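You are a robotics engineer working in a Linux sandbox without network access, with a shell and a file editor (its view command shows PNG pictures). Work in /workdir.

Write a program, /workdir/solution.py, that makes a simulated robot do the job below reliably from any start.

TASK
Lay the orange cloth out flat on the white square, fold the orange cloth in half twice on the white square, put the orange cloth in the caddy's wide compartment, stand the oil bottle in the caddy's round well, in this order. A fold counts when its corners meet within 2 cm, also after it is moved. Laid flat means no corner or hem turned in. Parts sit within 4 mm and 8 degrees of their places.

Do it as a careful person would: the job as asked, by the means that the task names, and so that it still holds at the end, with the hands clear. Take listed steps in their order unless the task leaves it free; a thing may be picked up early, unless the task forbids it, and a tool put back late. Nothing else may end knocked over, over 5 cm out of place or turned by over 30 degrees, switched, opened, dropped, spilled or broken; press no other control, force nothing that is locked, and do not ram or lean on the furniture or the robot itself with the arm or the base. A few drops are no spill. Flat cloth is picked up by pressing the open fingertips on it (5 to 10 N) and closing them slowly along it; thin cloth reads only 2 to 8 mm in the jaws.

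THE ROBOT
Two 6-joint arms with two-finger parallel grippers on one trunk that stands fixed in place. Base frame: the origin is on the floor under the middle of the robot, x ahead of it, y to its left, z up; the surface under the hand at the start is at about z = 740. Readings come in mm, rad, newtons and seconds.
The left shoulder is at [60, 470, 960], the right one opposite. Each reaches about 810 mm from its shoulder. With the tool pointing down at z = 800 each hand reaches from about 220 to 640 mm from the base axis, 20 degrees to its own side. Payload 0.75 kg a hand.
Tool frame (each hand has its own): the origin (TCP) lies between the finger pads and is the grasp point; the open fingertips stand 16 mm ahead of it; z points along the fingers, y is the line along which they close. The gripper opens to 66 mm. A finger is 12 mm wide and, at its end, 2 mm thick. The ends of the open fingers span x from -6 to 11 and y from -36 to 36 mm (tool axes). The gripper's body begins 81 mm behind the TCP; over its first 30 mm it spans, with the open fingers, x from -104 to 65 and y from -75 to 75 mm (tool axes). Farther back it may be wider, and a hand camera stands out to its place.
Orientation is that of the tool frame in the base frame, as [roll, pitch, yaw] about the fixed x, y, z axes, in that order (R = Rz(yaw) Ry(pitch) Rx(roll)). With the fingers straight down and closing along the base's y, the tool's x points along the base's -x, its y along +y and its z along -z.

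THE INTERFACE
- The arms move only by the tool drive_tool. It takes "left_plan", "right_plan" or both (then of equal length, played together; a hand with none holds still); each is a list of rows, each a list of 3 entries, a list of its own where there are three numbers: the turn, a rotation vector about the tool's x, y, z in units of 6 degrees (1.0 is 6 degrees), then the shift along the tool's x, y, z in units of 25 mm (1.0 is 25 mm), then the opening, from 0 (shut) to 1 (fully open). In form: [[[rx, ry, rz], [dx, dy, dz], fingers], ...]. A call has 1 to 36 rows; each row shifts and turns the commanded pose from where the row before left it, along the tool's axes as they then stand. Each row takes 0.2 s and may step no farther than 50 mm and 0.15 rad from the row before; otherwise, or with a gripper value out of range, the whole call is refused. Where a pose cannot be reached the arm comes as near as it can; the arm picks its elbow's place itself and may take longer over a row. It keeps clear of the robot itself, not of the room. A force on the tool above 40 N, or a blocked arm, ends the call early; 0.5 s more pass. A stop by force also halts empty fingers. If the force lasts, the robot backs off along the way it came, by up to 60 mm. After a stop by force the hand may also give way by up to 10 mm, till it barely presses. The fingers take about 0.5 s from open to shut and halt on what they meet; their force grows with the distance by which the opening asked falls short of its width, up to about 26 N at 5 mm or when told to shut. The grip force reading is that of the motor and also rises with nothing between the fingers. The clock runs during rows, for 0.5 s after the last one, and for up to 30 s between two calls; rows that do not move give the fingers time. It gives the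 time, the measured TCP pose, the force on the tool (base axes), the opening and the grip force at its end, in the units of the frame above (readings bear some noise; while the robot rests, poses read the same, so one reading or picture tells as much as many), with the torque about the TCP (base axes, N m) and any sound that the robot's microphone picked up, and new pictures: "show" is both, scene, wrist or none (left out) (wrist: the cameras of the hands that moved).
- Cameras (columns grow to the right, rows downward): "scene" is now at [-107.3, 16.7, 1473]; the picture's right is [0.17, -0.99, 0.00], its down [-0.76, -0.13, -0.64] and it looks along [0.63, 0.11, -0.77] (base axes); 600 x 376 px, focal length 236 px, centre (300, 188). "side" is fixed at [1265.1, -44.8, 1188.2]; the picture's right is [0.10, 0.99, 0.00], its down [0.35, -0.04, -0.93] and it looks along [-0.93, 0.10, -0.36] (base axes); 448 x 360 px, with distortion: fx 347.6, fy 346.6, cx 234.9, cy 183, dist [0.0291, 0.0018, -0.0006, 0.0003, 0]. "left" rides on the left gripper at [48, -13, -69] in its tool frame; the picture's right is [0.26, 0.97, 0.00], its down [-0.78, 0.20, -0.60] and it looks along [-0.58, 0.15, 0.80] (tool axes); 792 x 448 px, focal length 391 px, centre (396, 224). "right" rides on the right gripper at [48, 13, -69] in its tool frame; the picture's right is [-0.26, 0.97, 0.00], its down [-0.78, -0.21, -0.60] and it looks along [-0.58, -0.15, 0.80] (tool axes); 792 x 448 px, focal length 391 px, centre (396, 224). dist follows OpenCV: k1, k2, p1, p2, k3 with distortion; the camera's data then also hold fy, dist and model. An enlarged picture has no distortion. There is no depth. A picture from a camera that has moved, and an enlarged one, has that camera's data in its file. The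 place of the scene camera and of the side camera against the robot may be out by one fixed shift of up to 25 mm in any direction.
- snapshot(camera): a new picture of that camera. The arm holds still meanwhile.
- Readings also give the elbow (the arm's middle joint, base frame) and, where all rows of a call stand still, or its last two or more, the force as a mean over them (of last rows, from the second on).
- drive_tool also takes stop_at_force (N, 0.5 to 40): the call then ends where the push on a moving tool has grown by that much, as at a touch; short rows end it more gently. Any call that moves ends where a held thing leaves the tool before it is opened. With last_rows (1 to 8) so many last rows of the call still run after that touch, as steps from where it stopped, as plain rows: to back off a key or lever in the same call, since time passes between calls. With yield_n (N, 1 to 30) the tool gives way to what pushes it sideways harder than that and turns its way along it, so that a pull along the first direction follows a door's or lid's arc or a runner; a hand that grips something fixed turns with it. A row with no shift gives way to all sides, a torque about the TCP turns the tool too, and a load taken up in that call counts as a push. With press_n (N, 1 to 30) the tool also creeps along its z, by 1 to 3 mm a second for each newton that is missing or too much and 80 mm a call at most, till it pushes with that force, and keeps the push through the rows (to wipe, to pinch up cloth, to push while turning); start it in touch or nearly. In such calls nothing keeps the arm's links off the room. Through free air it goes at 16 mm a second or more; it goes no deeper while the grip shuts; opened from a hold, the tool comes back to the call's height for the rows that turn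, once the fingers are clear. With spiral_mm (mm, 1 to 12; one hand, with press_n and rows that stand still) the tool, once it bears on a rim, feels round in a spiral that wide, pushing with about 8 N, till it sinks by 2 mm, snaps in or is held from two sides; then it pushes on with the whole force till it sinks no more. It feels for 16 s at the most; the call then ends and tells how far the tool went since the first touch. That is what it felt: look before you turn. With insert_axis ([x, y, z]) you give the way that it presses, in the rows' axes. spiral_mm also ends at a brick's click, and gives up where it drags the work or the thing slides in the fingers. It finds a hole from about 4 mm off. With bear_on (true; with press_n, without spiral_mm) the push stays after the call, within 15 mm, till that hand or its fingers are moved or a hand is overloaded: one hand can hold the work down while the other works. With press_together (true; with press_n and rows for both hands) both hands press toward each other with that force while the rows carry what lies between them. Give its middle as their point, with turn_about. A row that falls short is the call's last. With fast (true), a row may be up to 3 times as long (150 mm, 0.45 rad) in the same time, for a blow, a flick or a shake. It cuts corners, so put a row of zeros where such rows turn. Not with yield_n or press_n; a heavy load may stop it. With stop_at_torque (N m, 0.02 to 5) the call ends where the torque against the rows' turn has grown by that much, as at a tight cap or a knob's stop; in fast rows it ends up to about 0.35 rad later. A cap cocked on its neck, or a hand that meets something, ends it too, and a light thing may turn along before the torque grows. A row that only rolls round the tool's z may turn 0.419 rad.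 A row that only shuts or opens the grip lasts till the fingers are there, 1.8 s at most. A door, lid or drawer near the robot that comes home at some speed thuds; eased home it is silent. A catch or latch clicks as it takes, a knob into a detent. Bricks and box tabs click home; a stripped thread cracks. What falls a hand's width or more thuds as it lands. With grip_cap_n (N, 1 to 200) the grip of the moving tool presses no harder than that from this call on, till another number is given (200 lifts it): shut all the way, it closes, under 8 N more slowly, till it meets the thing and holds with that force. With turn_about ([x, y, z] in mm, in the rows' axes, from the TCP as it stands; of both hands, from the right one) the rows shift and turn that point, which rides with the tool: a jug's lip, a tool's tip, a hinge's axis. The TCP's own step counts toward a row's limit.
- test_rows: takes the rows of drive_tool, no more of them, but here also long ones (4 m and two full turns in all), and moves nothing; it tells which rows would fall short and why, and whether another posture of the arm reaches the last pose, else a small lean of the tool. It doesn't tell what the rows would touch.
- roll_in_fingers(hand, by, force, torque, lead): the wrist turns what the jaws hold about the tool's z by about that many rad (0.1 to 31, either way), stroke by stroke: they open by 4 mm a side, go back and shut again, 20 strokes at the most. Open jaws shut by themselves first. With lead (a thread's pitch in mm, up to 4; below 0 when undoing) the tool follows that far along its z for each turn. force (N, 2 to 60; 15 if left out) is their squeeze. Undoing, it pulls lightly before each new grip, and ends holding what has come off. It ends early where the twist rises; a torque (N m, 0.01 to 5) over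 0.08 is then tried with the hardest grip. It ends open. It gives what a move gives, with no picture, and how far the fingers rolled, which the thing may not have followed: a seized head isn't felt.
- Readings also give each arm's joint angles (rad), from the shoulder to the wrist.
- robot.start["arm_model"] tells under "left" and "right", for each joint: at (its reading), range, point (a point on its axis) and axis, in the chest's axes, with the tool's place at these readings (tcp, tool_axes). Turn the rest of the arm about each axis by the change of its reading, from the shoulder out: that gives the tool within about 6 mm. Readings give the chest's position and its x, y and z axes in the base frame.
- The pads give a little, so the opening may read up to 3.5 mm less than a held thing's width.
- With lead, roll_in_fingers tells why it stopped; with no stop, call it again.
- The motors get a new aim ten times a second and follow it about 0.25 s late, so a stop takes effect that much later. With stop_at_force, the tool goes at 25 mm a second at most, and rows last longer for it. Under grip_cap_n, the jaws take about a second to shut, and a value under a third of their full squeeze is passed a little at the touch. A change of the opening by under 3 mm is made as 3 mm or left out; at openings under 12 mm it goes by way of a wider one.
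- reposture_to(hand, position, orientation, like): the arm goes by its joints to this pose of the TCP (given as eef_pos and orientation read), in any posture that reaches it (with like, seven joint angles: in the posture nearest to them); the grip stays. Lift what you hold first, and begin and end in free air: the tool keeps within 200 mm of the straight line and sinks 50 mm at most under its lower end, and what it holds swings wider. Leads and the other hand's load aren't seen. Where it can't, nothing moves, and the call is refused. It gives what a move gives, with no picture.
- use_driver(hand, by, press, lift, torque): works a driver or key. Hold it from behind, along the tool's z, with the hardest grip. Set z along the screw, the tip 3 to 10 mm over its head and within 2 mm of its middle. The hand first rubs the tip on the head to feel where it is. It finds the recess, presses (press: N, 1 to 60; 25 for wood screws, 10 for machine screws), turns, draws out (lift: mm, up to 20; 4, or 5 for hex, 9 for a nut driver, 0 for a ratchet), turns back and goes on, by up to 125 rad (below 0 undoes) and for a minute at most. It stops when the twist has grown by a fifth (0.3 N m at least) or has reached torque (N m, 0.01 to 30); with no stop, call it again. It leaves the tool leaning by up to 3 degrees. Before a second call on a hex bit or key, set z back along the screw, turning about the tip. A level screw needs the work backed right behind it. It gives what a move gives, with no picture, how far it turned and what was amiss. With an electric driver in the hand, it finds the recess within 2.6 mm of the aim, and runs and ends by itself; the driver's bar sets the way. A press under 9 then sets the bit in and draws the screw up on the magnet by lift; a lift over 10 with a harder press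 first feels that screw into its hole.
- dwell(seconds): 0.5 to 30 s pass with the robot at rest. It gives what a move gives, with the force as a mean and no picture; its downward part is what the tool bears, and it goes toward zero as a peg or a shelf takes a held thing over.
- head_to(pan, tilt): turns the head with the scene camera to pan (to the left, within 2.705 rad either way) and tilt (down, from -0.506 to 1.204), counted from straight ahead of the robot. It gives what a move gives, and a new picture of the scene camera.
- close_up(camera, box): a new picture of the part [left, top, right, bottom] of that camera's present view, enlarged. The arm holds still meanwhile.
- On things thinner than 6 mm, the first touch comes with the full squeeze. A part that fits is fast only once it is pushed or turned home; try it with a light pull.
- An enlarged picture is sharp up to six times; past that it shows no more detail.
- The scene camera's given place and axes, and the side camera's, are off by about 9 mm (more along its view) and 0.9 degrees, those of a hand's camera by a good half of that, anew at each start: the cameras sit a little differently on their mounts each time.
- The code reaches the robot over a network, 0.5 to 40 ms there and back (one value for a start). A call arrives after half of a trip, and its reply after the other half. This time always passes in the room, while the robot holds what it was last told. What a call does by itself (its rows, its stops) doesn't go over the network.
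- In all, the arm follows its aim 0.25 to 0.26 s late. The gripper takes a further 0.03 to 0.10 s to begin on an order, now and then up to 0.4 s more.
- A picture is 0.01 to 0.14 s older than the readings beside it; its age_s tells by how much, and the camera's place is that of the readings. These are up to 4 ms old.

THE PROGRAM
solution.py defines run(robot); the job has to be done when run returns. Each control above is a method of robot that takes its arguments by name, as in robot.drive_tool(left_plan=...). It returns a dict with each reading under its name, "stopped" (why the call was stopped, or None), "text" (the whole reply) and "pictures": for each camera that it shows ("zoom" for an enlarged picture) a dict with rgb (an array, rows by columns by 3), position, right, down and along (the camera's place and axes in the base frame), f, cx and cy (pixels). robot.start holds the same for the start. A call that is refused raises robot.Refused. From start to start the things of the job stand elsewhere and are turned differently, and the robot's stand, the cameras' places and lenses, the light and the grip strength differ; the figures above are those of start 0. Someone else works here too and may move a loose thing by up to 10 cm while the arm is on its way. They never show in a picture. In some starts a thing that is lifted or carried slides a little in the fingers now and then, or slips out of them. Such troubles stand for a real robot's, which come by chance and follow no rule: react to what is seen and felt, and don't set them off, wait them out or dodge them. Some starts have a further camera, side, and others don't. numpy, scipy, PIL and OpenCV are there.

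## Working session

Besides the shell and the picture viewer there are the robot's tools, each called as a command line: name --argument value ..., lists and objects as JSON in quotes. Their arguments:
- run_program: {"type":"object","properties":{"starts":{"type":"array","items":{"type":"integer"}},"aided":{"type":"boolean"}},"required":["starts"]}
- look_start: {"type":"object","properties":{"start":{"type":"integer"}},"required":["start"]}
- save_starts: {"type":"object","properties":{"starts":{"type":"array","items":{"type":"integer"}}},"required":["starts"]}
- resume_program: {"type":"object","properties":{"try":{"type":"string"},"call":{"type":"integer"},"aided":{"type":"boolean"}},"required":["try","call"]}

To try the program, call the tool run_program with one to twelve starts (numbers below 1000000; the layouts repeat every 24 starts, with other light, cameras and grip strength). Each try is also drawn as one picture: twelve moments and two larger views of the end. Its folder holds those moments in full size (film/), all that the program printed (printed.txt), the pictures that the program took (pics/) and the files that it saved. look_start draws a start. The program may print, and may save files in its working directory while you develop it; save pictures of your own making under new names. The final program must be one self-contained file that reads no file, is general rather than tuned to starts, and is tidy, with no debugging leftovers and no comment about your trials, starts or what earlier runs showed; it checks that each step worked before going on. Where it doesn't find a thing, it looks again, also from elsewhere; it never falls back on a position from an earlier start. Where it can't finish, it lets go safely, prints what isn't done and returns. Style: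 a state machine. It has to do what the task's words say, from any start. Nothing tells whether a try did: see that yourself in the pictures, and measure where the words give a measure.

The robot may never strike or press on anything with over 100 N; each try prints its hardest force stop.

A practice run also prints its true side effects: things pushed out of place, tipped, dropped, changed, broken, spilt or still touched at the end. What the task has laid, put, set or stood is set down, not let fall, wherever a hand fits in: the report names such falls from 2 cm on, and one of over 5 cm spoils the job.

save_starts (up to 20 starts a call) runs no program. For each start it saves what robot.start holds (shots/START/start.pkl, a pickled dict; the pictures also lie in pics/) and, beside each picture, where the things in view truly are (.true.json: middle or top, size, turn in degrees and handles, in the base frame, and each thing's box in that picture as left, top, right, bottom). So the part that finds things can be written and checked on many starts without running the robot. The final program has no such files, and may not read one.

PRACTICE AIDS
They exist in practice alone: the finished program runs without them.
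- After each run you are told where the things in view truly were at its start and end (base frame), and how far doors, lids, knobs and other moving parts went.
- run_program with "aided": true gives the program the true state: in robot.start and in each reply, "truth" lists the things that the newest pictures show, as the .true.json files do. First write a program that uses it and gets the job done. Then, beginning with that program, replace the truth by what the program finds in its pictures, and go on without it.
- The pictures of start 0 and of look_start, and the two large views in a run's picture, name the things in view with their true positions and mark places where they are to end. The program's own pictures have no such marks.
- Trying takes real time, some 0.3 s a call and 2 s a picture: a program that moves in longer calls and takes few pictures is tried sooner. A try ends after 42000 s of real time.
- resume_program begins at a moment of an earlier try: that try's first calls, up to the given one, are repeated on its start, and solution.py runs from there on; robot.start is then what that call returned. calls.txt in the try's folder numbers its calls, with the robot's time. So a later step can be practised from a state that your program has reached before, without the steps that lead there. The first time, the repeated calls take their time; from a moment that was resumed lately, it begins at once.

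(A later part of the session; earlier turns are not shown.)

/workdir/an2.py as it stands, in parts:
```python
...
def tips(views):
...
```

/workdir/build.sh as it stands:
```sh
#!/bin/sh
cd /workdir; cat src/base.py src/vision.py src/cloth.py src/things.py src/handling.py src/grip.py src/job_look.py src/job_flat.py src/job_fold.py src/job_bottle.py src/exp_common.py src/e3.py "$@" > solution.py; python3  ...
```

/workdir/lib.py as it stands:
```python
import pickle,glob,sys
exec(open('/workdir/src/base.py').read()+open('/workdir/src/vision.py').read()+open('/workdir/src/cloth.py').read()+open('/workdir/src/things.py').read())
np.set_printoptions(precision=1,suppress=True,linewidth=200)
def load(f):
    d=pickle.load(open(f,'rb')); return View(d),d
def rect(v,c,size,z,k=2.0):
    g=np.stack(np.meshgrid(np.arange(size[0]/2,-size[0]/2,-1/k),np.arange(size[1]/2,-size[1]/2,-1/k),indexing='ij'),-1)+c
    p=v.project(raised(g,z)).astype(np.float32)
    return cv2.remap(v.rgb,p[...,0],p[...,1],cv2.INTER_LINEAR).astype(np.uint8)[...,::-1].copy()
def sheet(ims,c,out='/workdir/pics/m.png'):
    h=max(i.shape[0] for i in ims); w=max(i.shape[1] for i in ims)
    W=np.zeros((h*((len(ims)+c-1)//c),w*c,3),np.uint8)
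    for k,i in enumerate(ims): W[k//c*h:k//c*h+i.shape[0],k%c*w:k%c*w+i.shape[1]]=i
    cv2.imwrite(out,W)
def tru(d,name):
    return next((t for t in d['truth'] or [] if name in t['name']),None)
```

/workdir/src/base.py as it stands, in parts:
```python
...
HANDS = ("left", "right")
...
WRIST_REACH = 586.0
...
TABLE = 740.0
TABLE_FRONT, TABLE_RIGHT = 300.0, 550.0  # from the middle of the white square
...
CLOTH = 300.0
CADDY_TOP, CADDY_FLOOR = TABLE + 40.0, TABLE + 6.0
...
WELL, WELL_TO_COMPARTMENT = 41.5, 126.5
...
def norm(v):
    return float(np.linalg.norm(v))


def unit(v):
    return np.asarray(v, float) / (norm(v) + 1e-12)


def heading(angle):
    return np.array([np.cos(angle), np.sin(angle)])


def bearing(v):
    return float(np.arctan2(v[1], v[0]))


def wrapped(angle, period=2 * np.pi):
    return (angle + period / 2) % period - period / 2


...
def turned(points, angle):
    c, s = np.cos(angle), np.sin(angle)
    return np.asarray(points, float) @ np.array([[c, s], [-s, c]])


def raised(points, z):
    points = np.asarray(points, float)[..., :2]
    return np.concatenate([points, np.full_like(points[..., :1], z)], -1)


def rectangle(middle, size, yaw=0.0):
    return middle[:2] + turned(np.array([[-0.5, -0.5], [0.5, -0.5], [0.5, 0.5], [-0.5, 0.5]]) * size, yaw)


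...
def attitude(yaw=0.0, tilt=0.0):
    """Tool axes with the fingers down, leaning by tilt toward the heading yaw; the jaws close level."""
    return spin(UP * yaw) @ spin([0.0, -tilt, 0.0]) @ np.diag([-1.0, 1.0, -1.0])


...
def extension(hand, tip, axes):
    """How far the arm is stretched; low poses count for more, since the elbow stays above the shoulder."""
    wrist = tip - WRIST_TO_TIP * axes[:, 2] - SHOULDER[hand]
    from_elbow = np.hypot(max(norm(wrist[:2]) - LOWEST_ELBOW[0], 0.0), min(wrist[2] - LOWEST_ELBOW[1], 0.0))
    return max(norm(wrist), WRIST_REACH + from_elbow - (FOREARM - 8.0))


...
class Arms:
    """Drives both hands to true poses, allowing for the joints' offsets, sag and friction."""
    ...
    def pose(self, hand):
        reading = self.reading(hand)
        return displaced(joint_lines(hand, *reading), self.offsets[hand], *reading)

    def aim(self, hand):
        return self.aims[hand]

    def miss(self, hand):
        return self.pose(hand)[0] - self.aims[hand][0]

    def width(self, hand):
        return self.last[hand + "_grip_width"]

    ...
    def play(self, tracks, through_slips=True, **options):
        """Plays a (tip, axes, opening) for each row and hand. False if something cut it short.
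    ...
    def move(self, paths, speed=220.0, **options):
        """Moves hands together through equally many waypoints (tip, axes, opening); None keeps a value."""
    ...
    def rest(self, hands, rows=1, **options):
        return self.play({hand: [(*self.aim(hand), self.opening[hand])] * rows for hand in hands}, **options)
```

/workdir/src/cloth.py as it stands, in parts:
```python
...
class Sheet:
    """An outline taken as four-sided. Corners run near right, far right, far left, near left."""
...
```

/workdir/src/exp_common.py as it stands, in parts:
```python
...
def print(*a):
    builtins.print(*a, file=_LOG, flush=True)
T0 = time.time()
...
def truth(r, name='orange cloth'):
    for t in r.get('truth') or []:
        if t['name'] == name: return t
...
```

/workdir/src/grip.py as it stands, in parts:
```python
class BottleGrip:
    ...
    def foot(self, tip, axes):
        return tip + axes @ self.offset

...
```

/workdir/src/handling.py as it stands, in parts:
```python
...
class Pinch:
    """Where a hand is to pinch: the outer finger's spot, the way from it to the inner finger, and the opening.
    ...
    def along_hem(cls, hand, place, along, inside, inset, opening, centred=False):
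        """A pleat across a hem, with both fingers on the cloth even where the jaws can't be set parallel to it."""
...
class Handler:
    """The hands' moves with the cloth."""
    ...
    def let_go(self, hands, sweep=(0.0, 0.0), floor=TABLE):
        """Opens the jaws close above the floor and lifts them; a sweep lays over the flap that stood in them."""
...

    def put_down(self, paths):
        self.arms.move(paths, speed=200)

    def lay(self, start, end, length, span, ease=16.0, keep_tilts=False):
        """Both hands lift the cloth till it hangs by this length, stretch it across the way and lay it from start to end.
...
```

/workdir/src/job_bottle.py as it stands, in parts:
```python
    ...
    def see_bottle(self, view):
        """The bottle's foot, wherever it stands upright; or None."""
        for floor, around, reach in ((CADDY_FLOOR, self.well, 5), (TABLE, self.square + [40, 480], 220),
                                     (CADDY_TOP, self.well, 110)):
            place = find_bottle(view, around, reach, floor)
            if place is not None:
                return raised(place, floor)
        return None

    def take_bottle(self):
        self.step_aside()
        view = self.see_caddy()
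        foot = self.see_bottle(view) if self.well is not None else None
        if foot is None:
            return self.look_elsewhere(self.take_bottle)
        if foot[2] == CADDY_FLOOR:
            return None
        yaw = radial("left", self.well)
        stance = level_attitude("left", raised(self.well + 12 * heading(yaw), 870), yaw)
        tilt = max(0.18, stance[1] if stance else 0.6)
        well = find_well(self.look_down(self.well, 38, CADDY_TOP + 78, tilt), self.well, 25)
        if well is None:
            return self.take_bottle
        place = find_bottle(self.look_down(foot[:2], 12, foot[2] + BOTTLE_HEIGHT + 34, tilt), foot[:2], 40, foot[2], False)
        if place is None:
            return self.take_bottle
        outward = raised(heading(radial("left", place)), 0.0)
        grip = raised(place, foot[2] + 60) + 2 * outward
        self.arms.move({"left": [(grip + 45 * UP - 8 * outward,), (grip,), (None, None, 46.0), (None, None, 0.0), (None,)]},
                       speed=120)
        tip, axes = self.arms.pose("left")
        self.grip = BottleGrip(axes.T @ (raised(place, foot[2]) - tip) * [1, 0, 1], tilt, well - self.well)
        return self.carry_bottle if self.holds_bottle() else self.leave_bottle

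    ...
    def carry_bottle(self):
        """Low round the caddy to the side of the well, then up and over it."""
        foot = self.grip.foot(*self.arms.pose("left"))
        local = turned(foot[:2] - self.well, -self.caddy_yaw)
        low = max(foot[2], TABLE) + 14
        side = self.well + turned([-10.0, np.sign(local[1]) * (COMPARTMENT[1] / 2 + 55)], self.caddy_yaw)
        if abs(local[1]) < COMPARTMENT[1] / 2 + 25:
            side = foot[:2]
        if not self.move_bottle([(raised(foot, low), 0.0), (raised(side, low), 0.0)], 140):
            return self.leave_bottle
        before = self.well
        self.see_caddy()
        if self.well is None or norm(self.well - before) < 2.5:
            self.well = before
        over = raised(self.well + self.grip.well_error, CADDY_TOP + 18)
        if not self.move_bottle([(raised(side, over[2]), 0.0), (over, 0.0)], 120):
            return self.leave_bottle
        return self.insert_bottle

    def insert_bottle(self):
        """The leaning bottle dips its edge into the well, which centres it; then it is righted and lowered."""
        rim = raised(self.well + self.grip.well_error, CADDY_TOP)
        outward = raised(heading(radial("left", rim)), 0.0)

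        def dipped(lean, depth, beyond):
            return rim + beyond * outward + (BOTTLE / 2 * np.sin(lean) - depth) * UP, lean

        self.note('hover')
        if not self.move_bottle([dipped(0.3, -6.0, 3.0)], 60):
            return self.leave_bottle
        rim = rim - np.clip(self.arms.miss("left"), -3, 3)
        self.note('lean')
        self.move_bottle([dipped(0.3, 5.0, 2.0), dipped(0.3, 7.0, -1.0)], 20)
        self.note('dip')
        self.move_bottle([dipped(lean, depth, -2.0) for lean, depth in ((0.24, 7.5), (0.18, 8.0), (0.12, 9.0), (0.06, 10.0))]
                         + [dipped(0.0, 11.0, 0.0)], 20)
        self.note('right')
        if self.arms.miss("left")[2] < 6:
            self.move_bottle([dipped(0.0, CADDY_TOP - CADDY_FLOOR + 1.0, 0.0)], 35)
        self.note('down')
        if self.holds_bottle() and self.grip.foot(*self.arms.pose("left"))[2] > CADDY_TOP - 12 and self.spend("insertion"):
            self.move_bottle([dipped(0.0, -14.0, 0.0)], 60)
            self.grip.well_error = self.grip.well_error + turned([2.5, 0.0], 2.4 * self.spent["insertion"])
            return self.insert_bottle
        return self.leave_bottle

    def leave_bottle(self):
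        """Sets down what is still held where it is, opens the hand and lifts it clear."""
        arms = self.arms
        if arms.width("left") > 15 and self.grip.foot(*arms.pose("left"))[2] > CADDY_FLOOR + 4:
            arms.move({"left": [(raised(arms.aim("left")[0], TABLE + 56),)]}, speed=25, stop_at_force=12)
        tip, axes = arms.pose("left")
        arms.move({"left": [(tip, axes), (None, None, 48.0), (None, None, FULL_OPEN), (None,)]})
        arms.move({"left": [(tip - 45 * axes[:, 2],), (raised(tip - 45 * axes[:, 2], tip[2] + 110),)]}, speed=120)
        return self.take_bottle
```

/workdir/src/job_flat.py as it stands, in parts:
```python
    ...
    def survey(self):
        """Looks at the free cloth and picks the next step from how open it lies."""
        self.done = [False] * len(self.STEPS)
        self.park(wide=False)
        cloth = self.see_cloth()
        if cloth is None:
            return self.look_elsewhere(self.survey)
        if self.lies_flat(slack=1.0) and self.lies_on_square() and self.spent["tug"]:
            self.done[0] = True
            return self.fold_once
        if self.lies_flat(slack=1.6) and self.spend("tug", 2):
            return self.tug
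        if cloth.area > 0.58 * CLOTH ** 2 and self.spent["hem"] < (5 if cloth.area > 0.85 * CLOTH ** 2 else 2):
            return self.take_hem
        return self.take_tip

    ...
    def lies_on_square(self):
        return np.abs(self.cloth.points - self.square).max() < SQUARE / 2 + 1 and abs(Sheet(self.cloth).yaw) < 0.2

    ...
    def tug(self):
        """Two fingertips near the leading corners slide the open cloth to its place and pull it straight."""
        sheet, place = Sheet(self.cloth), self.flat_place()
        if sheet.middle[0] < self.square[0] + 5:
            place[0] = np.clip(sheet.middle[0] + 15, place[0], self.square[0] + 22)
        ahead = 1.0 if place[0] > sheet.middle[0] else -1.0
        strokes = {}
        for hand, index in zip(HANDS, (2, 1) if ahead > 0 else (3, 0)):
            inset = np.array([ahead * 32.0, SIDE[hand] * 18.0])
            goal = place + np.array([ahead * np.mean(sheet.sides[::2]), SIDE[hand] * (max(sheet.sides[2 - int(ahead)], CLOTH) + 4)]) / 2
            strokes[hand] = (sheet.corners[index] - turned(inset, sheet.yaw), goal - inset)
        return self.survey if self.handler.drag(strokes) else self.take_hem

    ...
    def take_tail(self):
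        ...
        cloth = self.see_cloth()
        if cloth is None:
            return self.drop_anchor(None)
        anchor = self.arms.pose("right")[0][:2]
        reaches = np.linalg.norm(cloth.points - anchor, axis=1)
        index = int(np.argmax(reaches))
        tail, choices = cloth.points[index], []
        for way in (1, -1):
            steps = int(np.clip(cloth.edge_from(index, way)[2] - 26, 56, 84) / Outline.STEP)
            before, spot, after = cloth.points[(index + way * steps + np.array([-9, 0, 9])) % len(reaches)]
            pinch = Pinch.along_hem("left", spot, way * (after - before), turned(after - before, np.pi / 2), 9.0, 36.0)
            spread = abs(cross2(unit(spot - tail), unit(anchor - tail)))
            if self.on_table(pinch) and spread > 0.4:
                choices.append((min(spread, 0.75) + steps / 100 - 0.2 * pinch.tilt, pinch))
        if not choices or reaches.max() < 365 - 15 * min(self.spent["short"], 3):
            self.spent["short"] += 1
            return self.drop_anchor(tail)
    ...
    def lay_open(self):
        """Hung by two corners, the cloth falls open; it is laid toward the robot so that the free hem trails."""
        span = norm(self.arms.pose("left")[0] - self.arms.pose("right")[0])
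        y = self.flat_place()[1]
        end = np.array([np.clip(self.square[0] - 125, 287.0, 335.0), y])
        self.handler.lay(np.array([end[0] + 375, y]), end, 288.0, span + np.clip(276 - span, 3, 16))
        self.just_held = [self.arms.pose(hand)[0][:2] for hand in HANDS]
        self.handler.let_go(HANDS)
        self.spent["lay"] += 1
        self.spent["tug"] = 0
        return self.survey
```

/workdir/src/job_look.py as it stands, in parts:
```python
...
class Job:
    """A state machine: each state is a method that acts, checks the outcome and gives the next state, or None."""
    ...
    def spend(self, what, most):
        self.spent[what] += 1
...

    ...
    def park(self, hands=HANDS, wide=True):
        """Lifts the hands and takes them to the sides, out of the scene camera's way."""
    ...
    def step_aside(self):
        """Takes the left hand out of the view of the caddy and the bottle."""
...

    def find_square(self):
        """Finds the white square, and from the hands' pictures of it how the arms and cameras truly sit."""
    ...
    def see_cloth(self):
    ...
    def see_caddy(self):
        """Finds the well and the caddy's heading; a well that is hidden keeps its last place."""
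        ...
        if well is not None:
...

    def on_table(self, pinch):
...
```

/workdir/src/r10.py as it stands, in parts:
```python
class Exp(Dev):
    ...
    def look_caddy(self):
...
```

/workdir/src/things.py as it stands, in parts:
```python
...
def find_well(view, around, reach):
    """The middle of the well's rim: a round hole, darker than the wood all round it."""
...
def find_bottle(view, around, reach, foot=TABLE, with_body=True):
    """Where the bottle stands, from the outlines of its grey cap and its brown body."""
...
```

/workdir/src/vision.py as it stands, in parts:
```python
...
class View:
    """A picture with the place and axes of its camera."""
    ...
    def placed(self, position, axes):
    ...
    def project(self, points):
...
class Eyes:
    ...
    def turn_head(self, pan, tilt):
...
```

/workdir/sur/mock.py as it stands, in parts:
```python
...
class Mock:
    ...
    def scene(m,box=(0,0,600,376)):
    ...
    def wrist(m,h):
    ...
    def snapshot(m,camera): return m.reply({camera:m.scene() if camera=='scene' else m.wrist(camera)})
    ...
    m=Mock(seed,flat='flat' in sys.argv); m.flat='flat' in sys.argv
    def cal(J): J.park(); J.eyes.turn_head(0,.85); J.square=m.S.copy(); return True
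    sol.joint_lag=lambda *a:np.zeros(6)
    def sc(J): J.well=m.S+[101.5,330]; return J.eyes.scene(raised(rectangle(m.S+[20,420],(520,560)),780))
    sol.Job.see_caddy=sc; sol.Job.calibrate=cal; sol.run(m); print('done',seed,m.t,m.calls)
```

```bash
cd /workdir; python3 - <<'P'
s=open('/workdir/src/job_flat.py').read()
s=s.replace(' and self.lies_on_square() and self.spent["tug"]:',' and self.lies_on_square():')
s=s.replace('''        if sheet.middle[0] < self.square[0] + 5:
            place[0] = np.clip(sheet.middle[0] + 15, place[0], self.square[0] + 22)
''','')
s=s.replace('np.clip(self.square[0] - 125, 287.0, 335.0)','max(np.clip(self.square[0] - 155, 287.0, 315.0), self.square[0] - TABLE_FRONT + 35)')
s=s.replace('[2] - 26, 56, 84)','[2] - 26, 46, 80)')
open('/workdir/src/job_flat.py','w').write(s)
P
cat > src/job_fold.py <<'E'

    # ------------------------------------------------------------ states that fold the cloth and put it away

    def fold_once(self):
        """Lifted by the middles of its side hems, the cloth hangs in half; it is laid down so, spine first."""
        corners = Sheet(self.cloth).corners
        pinches = []
        for hand, near, far in (("left", 3, 2), ("right", 0, 1)):
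            middle = (corners[near] + corners[far]) / 2
            pinches.append(Pinch.along_hem(hand, middle, corners[far] - corners[near], self.cloth.middle - middle, 11.0, 38.0, True))
        if not all(map(self.on_table, pinches)):
            return self.take_hem
        if not self.handler.pinch(pinches):
            self.handler.let_go(HANDS)
            return self.survey
        end = np.array([max(self.square[0] - 174, 345.0),
                        self.square[1] + np.clip(45 * self.far_side() - self.square[1], -28, 28)])
        span = norm(self.arms.pose("left")[0] - self.arms.pose("right")[0])
        self.handler.lay(end + [230, 0], end, 132.0, span + 2, ease=4.0)
        self.handler.let_go(HANDS, sweep=(-22.0, 0.0))
        return self.check_half

    def far_side(self):
        """1 if the left hand is to take the folded strip's far edge, -1 if the right one."""
        return 1.0 if self.square[1] > -30 else -1.0

    def check_half(self):
        self.park(wide=False)
        if self.see_cloth() is None:
            return self.survey
        sides = Sheet(self.cloth).sides
        if min(sides[1], sides[3]) < CLOTH - 40 or not 120 < np.mean(sides[::2]) < 175:
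            return self.survey
        return self.fold_twice

    def fold_twice(self):
        """The same with the strip. The hands stand one behind the other, the near one leaning well back."""
        sheet, side = Sheet(self.cloth), self.far_side()
        far_hand, near_hand = HANDS[::int(side)]
        near, far = (sheet.corners[[0, 3]].mean(0), sheet.corners[[1, 2]].mean(0))
        along = unit(far - near)
        across = turned(along, np.pi / 2)
        near, far = near + 7 * along, far - 11 * along
        for swing in (0.0, 0.1, 0.2, 0.35):
            yaw = bearing(along) - side * swing
            tilt = next((t for t in np.arange(0.0, 0.6, 0.01)
                         if extension(far_hand, raised(far + 6 * along, TABLE), attitude(yaw, t)) < WRIST_REACH - 1), 0.6)
            if tilt < 0.15:
                break
        pinches = [Pinch(far_hand, far - 22 * across, across, 44.0, True, stance=(yaw, tilt), thickness=3.1),
                   Pinch(near_hand, near - 22 * across, across, 44.0, True, stance=(bearing(along) + side * max(swing, 0.2), 0.7))]
        if not self.handler.pinch(pinches, from_side=130.0):
            self.handler.let_go(HANDS)
            return self.check_half
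        end = np.array([max(self.square[0] - 165, 350.0) if side > 0 else self.square[0] + 10,
                        self.square[1] + np.clip(20 - self.square[1], -90, 90)])
        span = norm(self.arms.pose("left")[0] - self.arms.pose("right")[0])
        self.handler.lay(end + [side * 210, 0], end, 130.0, span + 2, ease=0.0, keep_tilts=True)
        self.handler.let_go(HANDS, sweep=(-side * 22.0, 0.0))
        self.corner_index = 2 if side > 0 else 0
        return self.check_quarter

    def check_quarter(self):
        self.park(wide=False)
        if self.see_cloth() is None:
            return self.survey
        sides = Sheet(self.cloth).sides
        if sides.min() < 105 or sides.max() > 195:
            return self.survey
        self.done[1] = True
        return self.take_corners

    def take_corners(self):
        """The left hand takes all four corners of the folded cloth together."""
        sheet = Sheet(self.cloth)
        corner = sheet.tips[self.corner_index].place
        inward = unit(sheet.middle - sheet.corners[self.corner_index])
        pinch = Pinch("left", corner - 5 * inward, inward, self.stack_opening, thickness=3.3)
        if not (self.on_table(pinch) and self.handler.pinch([pinch])):
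            self.handler.let_go(["left"])
            return self.check_quarter
        tip = self.arms.aim("left")[0]
        self.arms.move({"left": [(raised(tip[:2] + 15 * pinch.line, TABLE + 60),)]}, speed=120)
        return self.stow_cloth

    def stow_cloth(self):
        """Hanging by its corners, the folded cloth is laid along a diagonal of the compartment."""
        pinch, tip = self.handler.held["left"], self.arms.aim("left")[0]
        self.arms.move({"left": [(raised(tip[:2] + 45 * pinch.line, TABLE + 235), attitude(pinch.yaw))]}, speed=150)
        self.see_caddy()
        middle = self.well - WELL_TO_COMPARTMENT * heading(self.caddy_yaw)
        way = max((heading(self.caddy_yaw + k * np.pi / 4) for k in (1, 3)), key=lambda way: -way @ pinch.line - 0.1 * way[0])
        axes = attitude(pinch.yaw + wrapped(bearing(-way) - bearing(pinch.line)))
        length = 217.0 - pinch.opening
        end = length - 102.0
        path = [(-190, length + 62), (-140, length + 30), (-100, length + 6), (-62, length - 22), (end - 25, 28), (end, 16)]
        self.handler.put_down({"left": [(raised(middle + gone * way, TABLE + height), axes) for gone, height in path]}, 140)
        self.handler.let_go(["left"], floor=CADDY_FLOOR)
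        return self.check_stowed

    def check_stowed(self):
        self.step_aside()
        self.look_caddy()
        self.done[2] = True
        return self.take_bottle
E
sed -i 's/    def put_down(self, paths):/    def put_down(self, paths, speed=200.0):/; s/        self.arms.move(paths, speed=200)/        self.arms.move(paths, speed=speed)/' src/handling.py
cat runs/014_start0/log.txt | cut -c1-200; cat src/r9.py; ls runs/014_start0
```

```text
cal True
dS [5.1 4.1] 0.012985728783033588
STATE {'square': [455.10670687004205, 64.05548892313267], 'yaw': 0.012985728783033588, 'dS': [5.106706870042046, 4.055488923132671], 'offsets': {'left': [0.01331, 0.00347, -0.00448, -0.00617, 0.00328,
## take_bottle 20.4
grip [12.9  0.  57.6] 0.18 [0.3 0.4] [ 0.6 -0.4 -1.1] 37.6
## carry_bottle 33.4
## insert_bottle 37.8
hover  t=37.8 miss[-1.9 -2.9 -0.6] F[-12.1   1.9  -0.8] w37.6 foot[-2.  -2.9 17.4] true[-1.5 -3.  93. ] 0 caddy[  0. 330.] -90.0
lean   t=39.1 miss[-0.8 -1.8 -1.2] F[11.8 -1.7 -5.4] w37.6 foot[ 1.9 -2.2 10.7] true[-13.5   0.   84. ] 17 caddy[  0. 330.] -90.0
dip    t=40.6 miss[-0.6 -1.4  0.5] F[ 7.6 -1.  -1.3] w37.6 foot[-1.   0.4  0.5] true[-15.5   3.   74. ] 17 caddy[  0. 330.] -90.0
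right  t=42.5 miss[-1.9 -0.8  0.1] F[-11.6   2.6  -1.2] w37.6 foot[-1.3  1.  -9.7] true[-0.5  1.  66. ] 0 caddy[  0. 330.] -90.0
down   t=43.9 miss[-0.7 -1.2  1.2] F[1.7 0.3 7.5] w37.6 foot[ -0.2   0.6 -32.6] true[ 0.5  1.  43. ] 0 caddy[  0. 330.] -90.0
## leave_bottle 43.9
## take_bottle 47.2
## take_bottle 49.5
END None 51.0
end    t=51.0 miss[ 0.3 -0.3  3.7] F[ 4.5  2.  -1.8] w65.5 foot[-319.6  179.8  196.1] true[ 0.5  1.  43. ] 0 caddy[  0. 330.] -90.0
def run(robot):
    J = begin(robot); A = J.arms; J.park(['right'])
    k = [0]
    def note(tag, *a):
        k[0] += 1
        v = J.eyes.scene(np.vstack([raised(rectangle(J.well, 110), 780), raised(rectangle(J.well, 60), 890)])); savev(J, f'b{k[0]:02d}_{tag}', v)
        b, c = truth(J.robot.seen, 'brown oil bottle'), truth(J.robot.seen, 'wooden care caddy')
        rel = b and c and np.array(b['centre']) - np.array(c['centre']) - [101.5, 0, 0]
        print(f"{tag:6s} t={A.last['time_s']:.1f} miss{A.miss('left')} F{np.array(A.last['left_contact_force'])} w{A.width('left')} foot{J.grip.foot(*A.pose('left')) - raised(J.well + J.grip.well_error, 780)} true{rel} {b and b['tilt']} caddy{c and np.array(c['centre'])[:2] + J.dS - J.square} {c and c['yaw']}")
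        if tag in ('hover', 'down'): cv2.imwrite(f'w{k[0]:02d}_{tag}.jpg', J.robot.r.snapshot(camera='left')['pictures']['left']['rgb'][..., ::-1])
    J.note = note
    state = J.take_bottle; n = 0
    while state and n < 14:
        n += 1; was = state; state = step(J, state)
        if was == J.take_bottle and state == J.carry_bottle:
            print('grip', J.grip.offset, J.grip.tilt, J.grip.well_error, A.miss('left'), A.width('left'))
            cv2.imwrite(f'w{k[0]:02d}_grip.jpg', J.robot.r.snapshot(camera='left')['pictures']['left']['rgb'][..., ::-1])
    print('END', state, A.last['time_s']); note('end'); savev(J, 'b_final', J.see_caddy())
b01_hover.pkl
b02_lean.pkl
b03_dip.pkl
b04_right.pkl
b05_down.pkl
b06_end.pkl
b_final.pkl
calls.txt
film
film.png
log.txt
pics
printed.txt
solution.py
w00_grip.jpg
w01_hover.jpg
w05_down.jpg
```

```bash
cd /workdir; python3 - <<'P'
from lib import *
for f in sorted(glob.glob('runs/014_start*/b_final.pkl')):
    v,d=load(f); b,c=tru(d,'bottle'),tru(d,'caddy')
    well=np.array(c['centre'][:2])+[101.5,0]+d['dS']
    p=find_bottle(v,well+[3,-3],12,CADDY_FLOOR,False); q=find_bottle(v,well+[3,-3],12,CADDY_FLOOR,True)
    w=find_well(v,d['square']+[100,330],140)
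    print(f[5:16],b and np.array(b['centre'])[:2]+d['dS']-well,None if p is None else p-well,None if q is None else q-well,None if w is None else w-well)
P
python3 - <<'P'
s=open('/workdir/src/job_bottle.py').read()
import re
s=re.sub(r"        self\.note\('[a-z]+'\)\n","",s)
s=s.replace('''        for floor, around, reach in ((CADDY_FLOOR, self.well, 5), (TABLE, self.square + [40, 480], 220),
                                     (CADDY_TOP, self.well, 110)):''','''        for floor, around, reach in ((TABLE, self.square + [40, 480], 220), (CADDY_TOP, self.well, 110)):''')
s=s.replace('''        if foot[2] == CADDY_FLOOR:
            return None
''','')
s=s.replace('''        foot = self.see_bottle(view) if self.well is not None else None
''','''        foot = self.see_bottle(view) if self.well is not None else None
        if not self.spend("bottle", 8):
            return None
''')
s=s.replace("(raised(side, low), 0.0)], 140)","(raised(side, low), 0.0)], 55)").replace("(over, 0.0)], 120)","(over, 0.0)], 55)")
s=s.replace('self.spend("insertion")','self.spend("insertion", 4)')
s=s.replace('''tip[2] + 110),)]}, speed=120)
        return self.take_bottle
''','''tip[2] + 110),)]}, speed=120)
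        return self.check_bottle

    def check_bottle(self):
        """The cap has to stand over the well, at the height of a bottle on the well's floor."""
        self.step_aside()
        view = self.eyes.scene(raised(rectangle(self.well + [50, 0], (330, 300)), CADDY_TOP))
        self.done[3] = find_bottle(view, self.well, 12, CADDY_FLOOR, False) is not None
        return None if self.done[3] else self.take_bottle
''')
open('/workdir/src/job_bottle.py','w').write(s)
P
cat > src/e4.py <<'E'

import inspect
def chain(n=2):
    names = [f.function for f in inspect.stack(0)[2:9] if f.function not in ('move', 'play', 'rest', 'step', 'run', '<dictcomp>', 'wrapped_put')]
    return '<'.join(names[:n])
class Dev(Job):
    n = 0; tag = ''; stack_opening = 46.; t = None; dS = np.zeros(2)
    def __init__(self, robot):
        super().__init__(robot); A = self.arms; H = self.handler; play = A.play; put = H.put_down
        def logged(tracks, **k):
            ok = play(tracks, **k); who = chain()
            if not who.startswith(('park', 'shots', 'step_aside', 'let_go')) or not ok:
                print(f"  {who:24s}{'' if ok else ' CUT'} t={A.last['time_s']:.1f}" + ''.join(f" | {h[0]} {A.pose(h)[0]} lag{A.miss(h)} Fz{A.last[h + '_contact_force'][2]:.0f} w{A.width(h)}" for h in tracks))
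            return ok
        def wrapped_put(*a, **k):
            self.hang(); return put(*a, **k)
        pinch = H.pinch
        def logged_pinch(ps, **k):
            C = TC(self) if self.t else None
            print('  PINCH', [(p.hand[0], p.middle.round().tolist(), 'yaw %.2f tilt %.2f askew %.2f op %d' % (p.yaw, p.tilt, p.askew, p.opening), C is not None and int(np.linalg.norm(C[:, :2] - (p.middle - p.line * (p.opening / 2 - 2)), axis=1).min())) for p in ps])
            return pinch(ps, **k)
        A.play, H.put_down, H.pinch = logged, wrapped_put, logged_pinch
    def hang(self):
        A = self.arms; hs = [h for h in HANDS if h in self.handler.held]
        if not hs: return
        P = np.mean([A.pose(h)[0] for h in hs], 0); z = P[2]
        v = self.eyes.scene(np.vstack([raised(rectangle(P, (240, 380)), TABLE), raised(rectangle(P, (60, 380)), z + 30)]))
        self.t = truth(self.robot.seen); self.keep('hang', v, None, self.t)
        if self.t: print('   hand->corners', {h: np.linalg.norm(TC(self) - A.pose(h)[0], axis=1).round().astype(int).tolist() for h in hs})
    def see_cloth(self):
        o = super().see_cloth(); self.t = truth(self.robot.seen)
        self.keep(self.tag, self.view, o, self.t)
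        if o is not None and (o.area > .7 * 9e4 or self.tag.startswith('check')):
            s = Sheet(o); print('   sheet sides', s.sides, 'fill %.3f' % s.fill, 'gaps', s.gaps, 'wav', np.array(s.waviness), 'yaw %.2f' % s.yaw, 'mid', s.middle - self.square)
        if self.t and self.tag.startswith('check'): self.spread()
        return o
    def spread(self):
        C = TC(self); print('   SPREAD', self.tag, sorted(int(norm(C[i] - C[j])) for i in range(4) for j in range(i)))
    def look_caddy(self):
        M = self.well - WELL_TO_COMPARTMENT * heading(self.caddy_yaw)
        v = self.eyes.scene(raised(rectangle(M, (280, 300)), 760)); self.t = truth(self.robot.seen); self.keep('stowed', v, None, self.t); self.spread()
    def keep(self, tag, v, o, t):
        self.n += 1
        print('LOOK', self.n, tag, 'area %.2f' % (o.area / 9e4) if o else None, t and np.array(t['own_corners']).astype(int).tolist(), t and (t['lies_open'], t['top_z']), 'real %d' % (time.time() - T0))
        pickle.dump(dict(rgb=v.rgb.astype(np.uint8), position=v.position, right=v.axes[:, 0], down=v.axes[:, 1], along=v.axes[:, 2], f=v.f, cx=v.centre[0] + .5, cy=v.centre[1] + .5, square=self.square, truth=t, hands={h: (*self.arms.pose(h), self.arms.width(h)) for h in HANDS}, dS=self.dS, well=self.well, caddy_yaw=self.caddy_yaw), open(f'v{self.n:02d}_{tag}.pkl', 'wb'))
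        im = np.ascontiguousarray(v.rgb.astype(np.uint8)[..., ::-1])
        if o:
            cv2.polylines(im, [v.project(raised(o.points, 741.5)).round().astype(np.int32)], True, (255, 0, 0), 1)
            for p in o.tips:
                u = v.project(raised(p.place, 741.5)).astype(int); cv2.putText(im, '%d/%.1f' % (np.degrees(p.angle), p.cornerness), tuple(u), 0, .4, (0, 90, 0), 1)
        if t:
            for k, c in enumerate(t['own_corners']):
                cv2.circle(im, tuple(v.project(np.array(c) + np.r_[self.dS, 0]).astype(int)), 3, (0, 0, 255), -1)
        cv2.imwrite(f'a{self.n:02d}_{tag}.jpg', im)
    def zoom(self, tag, P, r):
        v = self.eyes.scene(raised(rectangle(P, r), TABLE)); self.keep(tag, v, None, self.t)
    def wrist_view(self, tag, hand):
        self.arms.rest([hand], show='wrist'); self.keep(tag, self.eyes.wrist(hand), None, self.t)

class Spy:
    def __init__(self, robot):
        self.r = robot; self.start = robot.start; self.Refused = robot.Refused; self.seen = robot.start; self.calls = 0
    def __getattr__(self, name):
        def call(**k):
            r = getattr(self.r, name)(**k); self.calls += 1
            if name == 'close_up' or r.get('pictures'): self.seen = r
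            if r.get('stopped') or 'out of reach' in r['text']: print('  STOP', name, r.get('stopped'), [l for l in r['text'].split('\n') if 'out of reach' in l])
            for l in r['text'].split('\n'):
                if 'sound' in l or 'hear' in l or 'microphone' in l: print('  SOUND', l)
            return r
        return call

def begin(robot, cls=Dev):
    J = cls(Spy(robot)); A = J.arms; state = J.find_square
    while state == J.find_square: state = step(J, state)
    S = J.square; t = truth(robot.start, 'white square')
    J.dS = S - np.array(t['top'][:2]) if t else np.zeros(2); print('dS', J.dS)
    print('STATE', dict(square=S.tolist(), dS=J.dS.tolist(), offsets={h: A.offsets[h].round(5).tolist() for h in HANDS}, mount={h: J.eyes.mount[h].round(5).tolist() for h in HANDS}, pos=J.eyes.whole.position.tolist(), axes=J.eyes.whole.axes.tolist()))
    J.var = int(round(robot.start['left_eef_pos'][0] * 10))
    return J

def TC(J): return np.array(J.t['own_corners']) + np.r_[J.dS, 0]
def step(J, state):
    J.tag = state.__name__; print('##', J.tag, J.arms.last['time_s'], 'call', J.robot.calls); return state()

def restore(robot, st, cls=Dev):
    J = cls(Spy(robot)); A = J.arms
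    J.square, J.dS = np.array(st['square']), np.array(st['dS'])
    for h in HANDS:
        A.offsets[h] = np.array(st['offsets'][h]); J.eyes.mount[h] = np.array(st['mount'][h]); A.aims[h] = A.pose(h)
    J.eyes.whole = View(robot.snapshot(camera='scene')['pictures']['scene']).placed(np.array(st['pos']), np.array(st['axes']))
    J.var = 0
    return J
E
cat > src/r13.py <<'E'
class Exp(Dev):
    def check_half(self):
        s = super().check_half()
        if self.cloth is not None:
            for k in (1, 2): self.zoom('halfcorner', Sheet(self.cloth).corners[k], (90, 130))
        return s
    def check_quarter(self):
        s = super().check_quarter()
        if self.cloth is not None:
            sh = Sheet(self.cloth); self.zoom('quarter', sh.middle, (200, 230)); self.zoom('stack', sh.corners[self.corner_index], (90, 130))
        return s
    def stow_cloth(self):
        self.hang(); return super().stow_cloth()
def run(robot):
    J = begin(robot, Exp); A = J.arms; state = J.survey if getattr(robot, "flat", False) else J.take_tip
    J.stack_opening = [38., 48.][J.var % 2]; print('VAR', J.stack_opening)
    while state and A.last['time_s'] < 270:
        state = step(J, state)
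    print('END', state, A.last['time_s'], J.done)
E
sed -i 's#src/e3.py#src/e4.py#' build.sh
python3 - <<'P'
s=open('/workdir/sur/mock.py').read()
s=s.replace("def cal(J): J.park(); J.eyes.turn_head(0,.85); J.square=m.S.copy(); return True","def find_square(J): J.park(); J.eyes.turn_head(0,.85); J.square=m.S.copy(); return J.take_tip")
s=s.replace("sol.Job.calibrate=cal","sol.Job.find_square=find_square")
open('/workdir/sur/mock.py','w').write(s)
P
./build.sh src/r13.py; (timeout 550 python3 sur/mock.py 5 flat > /tmp/m5.txt 2>&1 &) ; timeout 550 python3 sur/mock.py 4 > /tmp/m4.txt 2>&1; cat /tmp/m4.txt /tmp/m5.txt; grep -h '##\|END\|SPREAD\|CUT\|PINCH' sur/out4/log.txt sur/out5/log.txt | cut -c1-200
```

```text
done 4 282.5999999999941 124
## find_square 0 call 2
## take_tip 1.9 call 4
  PINCH [('r', [430.0, -429.0], 'yaw 1.23 tilt 0.00 askew 0.00 op 30', 2)]
## take_tail 17.099999999999977 call 13
  PINCH [('l', [392.0, -33.0], 'yaw -0.50 tilt 0.20 askew 0.00 op 36', 25)]
## take_apex 32.399999999999935 call 23
  PINCH [('l', [489.0, -21.0], 'yaw -1.42 tilt 0.53 askew 0.06 op 30', 0)]
## lay_open 40.000000000000014 call 29
## survey 50.600000000000136 call 34
## take_hem 54.30000000000018 call 37
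  PINCH [('l', [588.0, 126.0], 'yaw -0.92 tilt 0.28 askew 0.00 op 30', 8), ('r', [611.0, -125.0], 'yaw 0.86 tilt 0.37 askew 0.00 op 30', 0)]
## lay_open 59.600000000000236 call 40
## survey 69.00000000000034 call 45
## take_hem 70.90000000000036 call 48
  PINCH [('l', [576.0, 145.0], 'yaw -0.71 tilt 0.17 askew 0.00 op 30', 0), ('r', [595.0, -138.0], 'yaw 0.83 tilt 0.27 askew 0.00 op 30', 1)]
## lay_open 76.00000000000041 call 51
## survey 85.20000000000051 call 56
## take_tip 86.70000000000053 call 59
  PINCH [('r', [587.0, -100.0], 'yaw 1.05 tilt 0.36 askew 0.00 op 30', 0)]
## take_tail 103.40000000000072 call 69
## take_tip 105.30000000000074 call 72
  PINCH [('r', [527.0, -29.0], 'yaw 0.08 tilt 0.42 askew 0.43 op 30', 6)]
## take_tail 122.00000000000092 call 82
  PINCH [('l', [352.0, -48.0], 'yaw -0.28 tilt 0.22 askew 0.00 op 36', 27)]
## take_apex 137.30000000000058 call 92
## take_tip 140.90000000000043 call 96
  PINCH [('r', [579.0, -106.0], 'yaw 1.22 tilt 0.44 askew 0.40 op 30', 59)]
## take_tail 158.39999999999964 call 106
## take_tip 160.29999999999956 call 109
  PINCH [('r', [479.0, -115.0], 'yaw 0.22 tilt 0.00 askew 0.00 op 30', 1)]
## take_tail 176.79999999999882 call 119
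  PINCH [('l', [460.0, -32.0], 'yaw -0.80 tilt 0.32 askew 0.00 op 36', 64)]
## take_apex 192.09999999999815 call 129
  PINCH [('l', [453.0, -9.0], 'yaw -1.67 tilt 0.39 askew 0.09 op 30', 11)]
## lay_open 200.0999999999978 call 135
## survey 210.49999999999733 call 140
## take_hem 214.59999999999712 call 143
  PINCH [('l', [339.0, 139.0], 'yaw 0.60 tilt 0.00 askew 0.00 op 30', 15), ('r', [346.0, -125.0], 'yaw 1.86 tilt 0.24 askew 0.00 op 30', 22)]
## lay_open 220.69999999999686 call 146
## survey 231.49999999999636 call 151
## take_hem 234.59999999999621 call 154
  PINCH [('l', [582.0, 140.0], 'yaw -0.75 tilt 0.20 askew 0.00 op 30', 0), ('r', [590.0, -120.0], 'yaw 0.77 tilt 0.29 askew 0.00 op 30', 23)]
## lay_open 239.699999999996 call 157
## survey 249.0999999999956 call 162
## take_tip 250.59999999999553 call 165
  PINCH [('r', [591.0, -142.0], 'yaw 0.79 tilt 0.24 askew 0.00 op 30', 23)]
## take_tail 267.2999999999948 call 175
  PINCH [('l', [436.0, -42.0], 'yaw -0.93 tilt 0.28 askew 0.00 op 36', 6)]
END <bound method Job.take_apex of <sol.Exp object at 0x7fdeca7bc1a0>> 282.5999999999941 [False, False, False, False]
## find_square 0 call 2
## survey 1.9 call 4
## fold_once 3.800000000000001 call 7
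  PINCH [('l', [500.0, 49.0], 'yaw -1.57 tilt 0.24 askew 0.00 op 38', 133), ('r', [499.0, -229.0], 'yaw 1.57 tilt 0.00 askew 0.00 op 38', 132)]
## check_half 17.59999999999998 call 16
   SPREAD check_half [15, 22, 296, 300, 301, 305]
## fold_twice 20.299999999999972 call 21
  PINCH [('r', [481.0, -57.0], 'yaw -0.00 tilt 0.07 askew 0.00 op 44', 128), ('l', [341.0, -56.0], 'yaw -0.20 tilt 0.70 askew 0.20 op 44', 188)]
## check_quarter 40.700000000000045 call 34
   SPREAD check_quarter [36, 51, 62, 97, 109, 138]
## survey 44.40000000000009 call 39
## take_tip 44.40000000000009 call 41
  PINCH [('r', [414.0, -71.0], 'yaw -0.67 tilt 0.00 askew 0.00 op 30', 1)]
## take_tail 60.70000000000027 call 51
## take_tip 62.60000000000029 call 54
  PINCH [('r', [450.0, -111.0], 'yaw 0.67 tilt 0.00 askew 0.00 op 30', 0)]
## take_tail 78.50000000000047 call 64
## take_tip 80.40000000000049 call 67
  PINCH [('r', [411.0, -187.0], 'yaw 0.43 tilt 0.00 askew 0.00 op 30', 23)]
## take_tail 96.10000000000066 call 77
## take_tip 98.00000000000068 call 80
  PINCH [('r', [311.0, -215.0], 'yaw 0.60 tilt 0.00 askew 0.00 op 30', 1)]
## take_tail 113.90000000000086 call 90
## take_tip 115.80000000000088 call 93
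  PINCH [('r', [387.0, -148.0], 'yaw 0.43 tilt 0.00 askew 0.00 op 30', 24)]
## take_tail 131.50000000000082 call 103
## take_tip 133.40000000000074 call 106
  PINCH [('r', [388.0, -198.0], 'yaw -0.29 tilt 0.00 askew 0.00 op 30', 0)]
## take_tail 149.10000000000005 call 116
  PINCH [('l', [362.0, -140.0], 'yaw -1.53 tilt 0.70 askew 0.41 op 36', 67)]
## take_apex 165.19999999999933 call 126
## take_tip 169.39999999999915 call 130
  PINCH [('r', [402.0, -168.0], 'yaw 1.76 tilt 0.00 askew 0.00 op 30', 1)]
## take_tail 187.09999999999835 call 140
  PINCH [('l', [368.0, -101.0], 'yaw -1.66 tilt 0.54 askew 0.38 op 36', 67)]
## take_apex 202.99999999999764 call 150
  PINCH [('l', [451.0, -69.0], 'yaw -1.46 tilt 0.64 askew 0.34 op 30', 4)]
## lay_open 211.1999999999973 call 156
## survey 220.79999999999686 call 161
## fold_once 224.2999999999967 call 164
  PINCH [('l', [468.0, 73.0], 'yaw -1.58 tilt 0.00 askew 0.00 op 38', 133), ('r', [467.0, -205.0], 'yaw 1.57 tilt 0.00 askew 0.00 op 38', 132)]
## check_half 238.09999999999613 call 173
   SPREAD check_half [14, 21, 298, 300, 301, 303]
## fold_twice 240.799999999996 call 178
  PINCH [('r', [481.0, -61.0], 'yaw 0.01 tilt 0.05 askew 0.00 op 44', 129), ('l', [343.0, -62.0], 'yaw -0.19 tilt 0.70 askew 0.20 op 44', 188)]Traceback (most recent call last):
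  File "<stdin>", line 4, in <module>
KeyError: 'centre'
```

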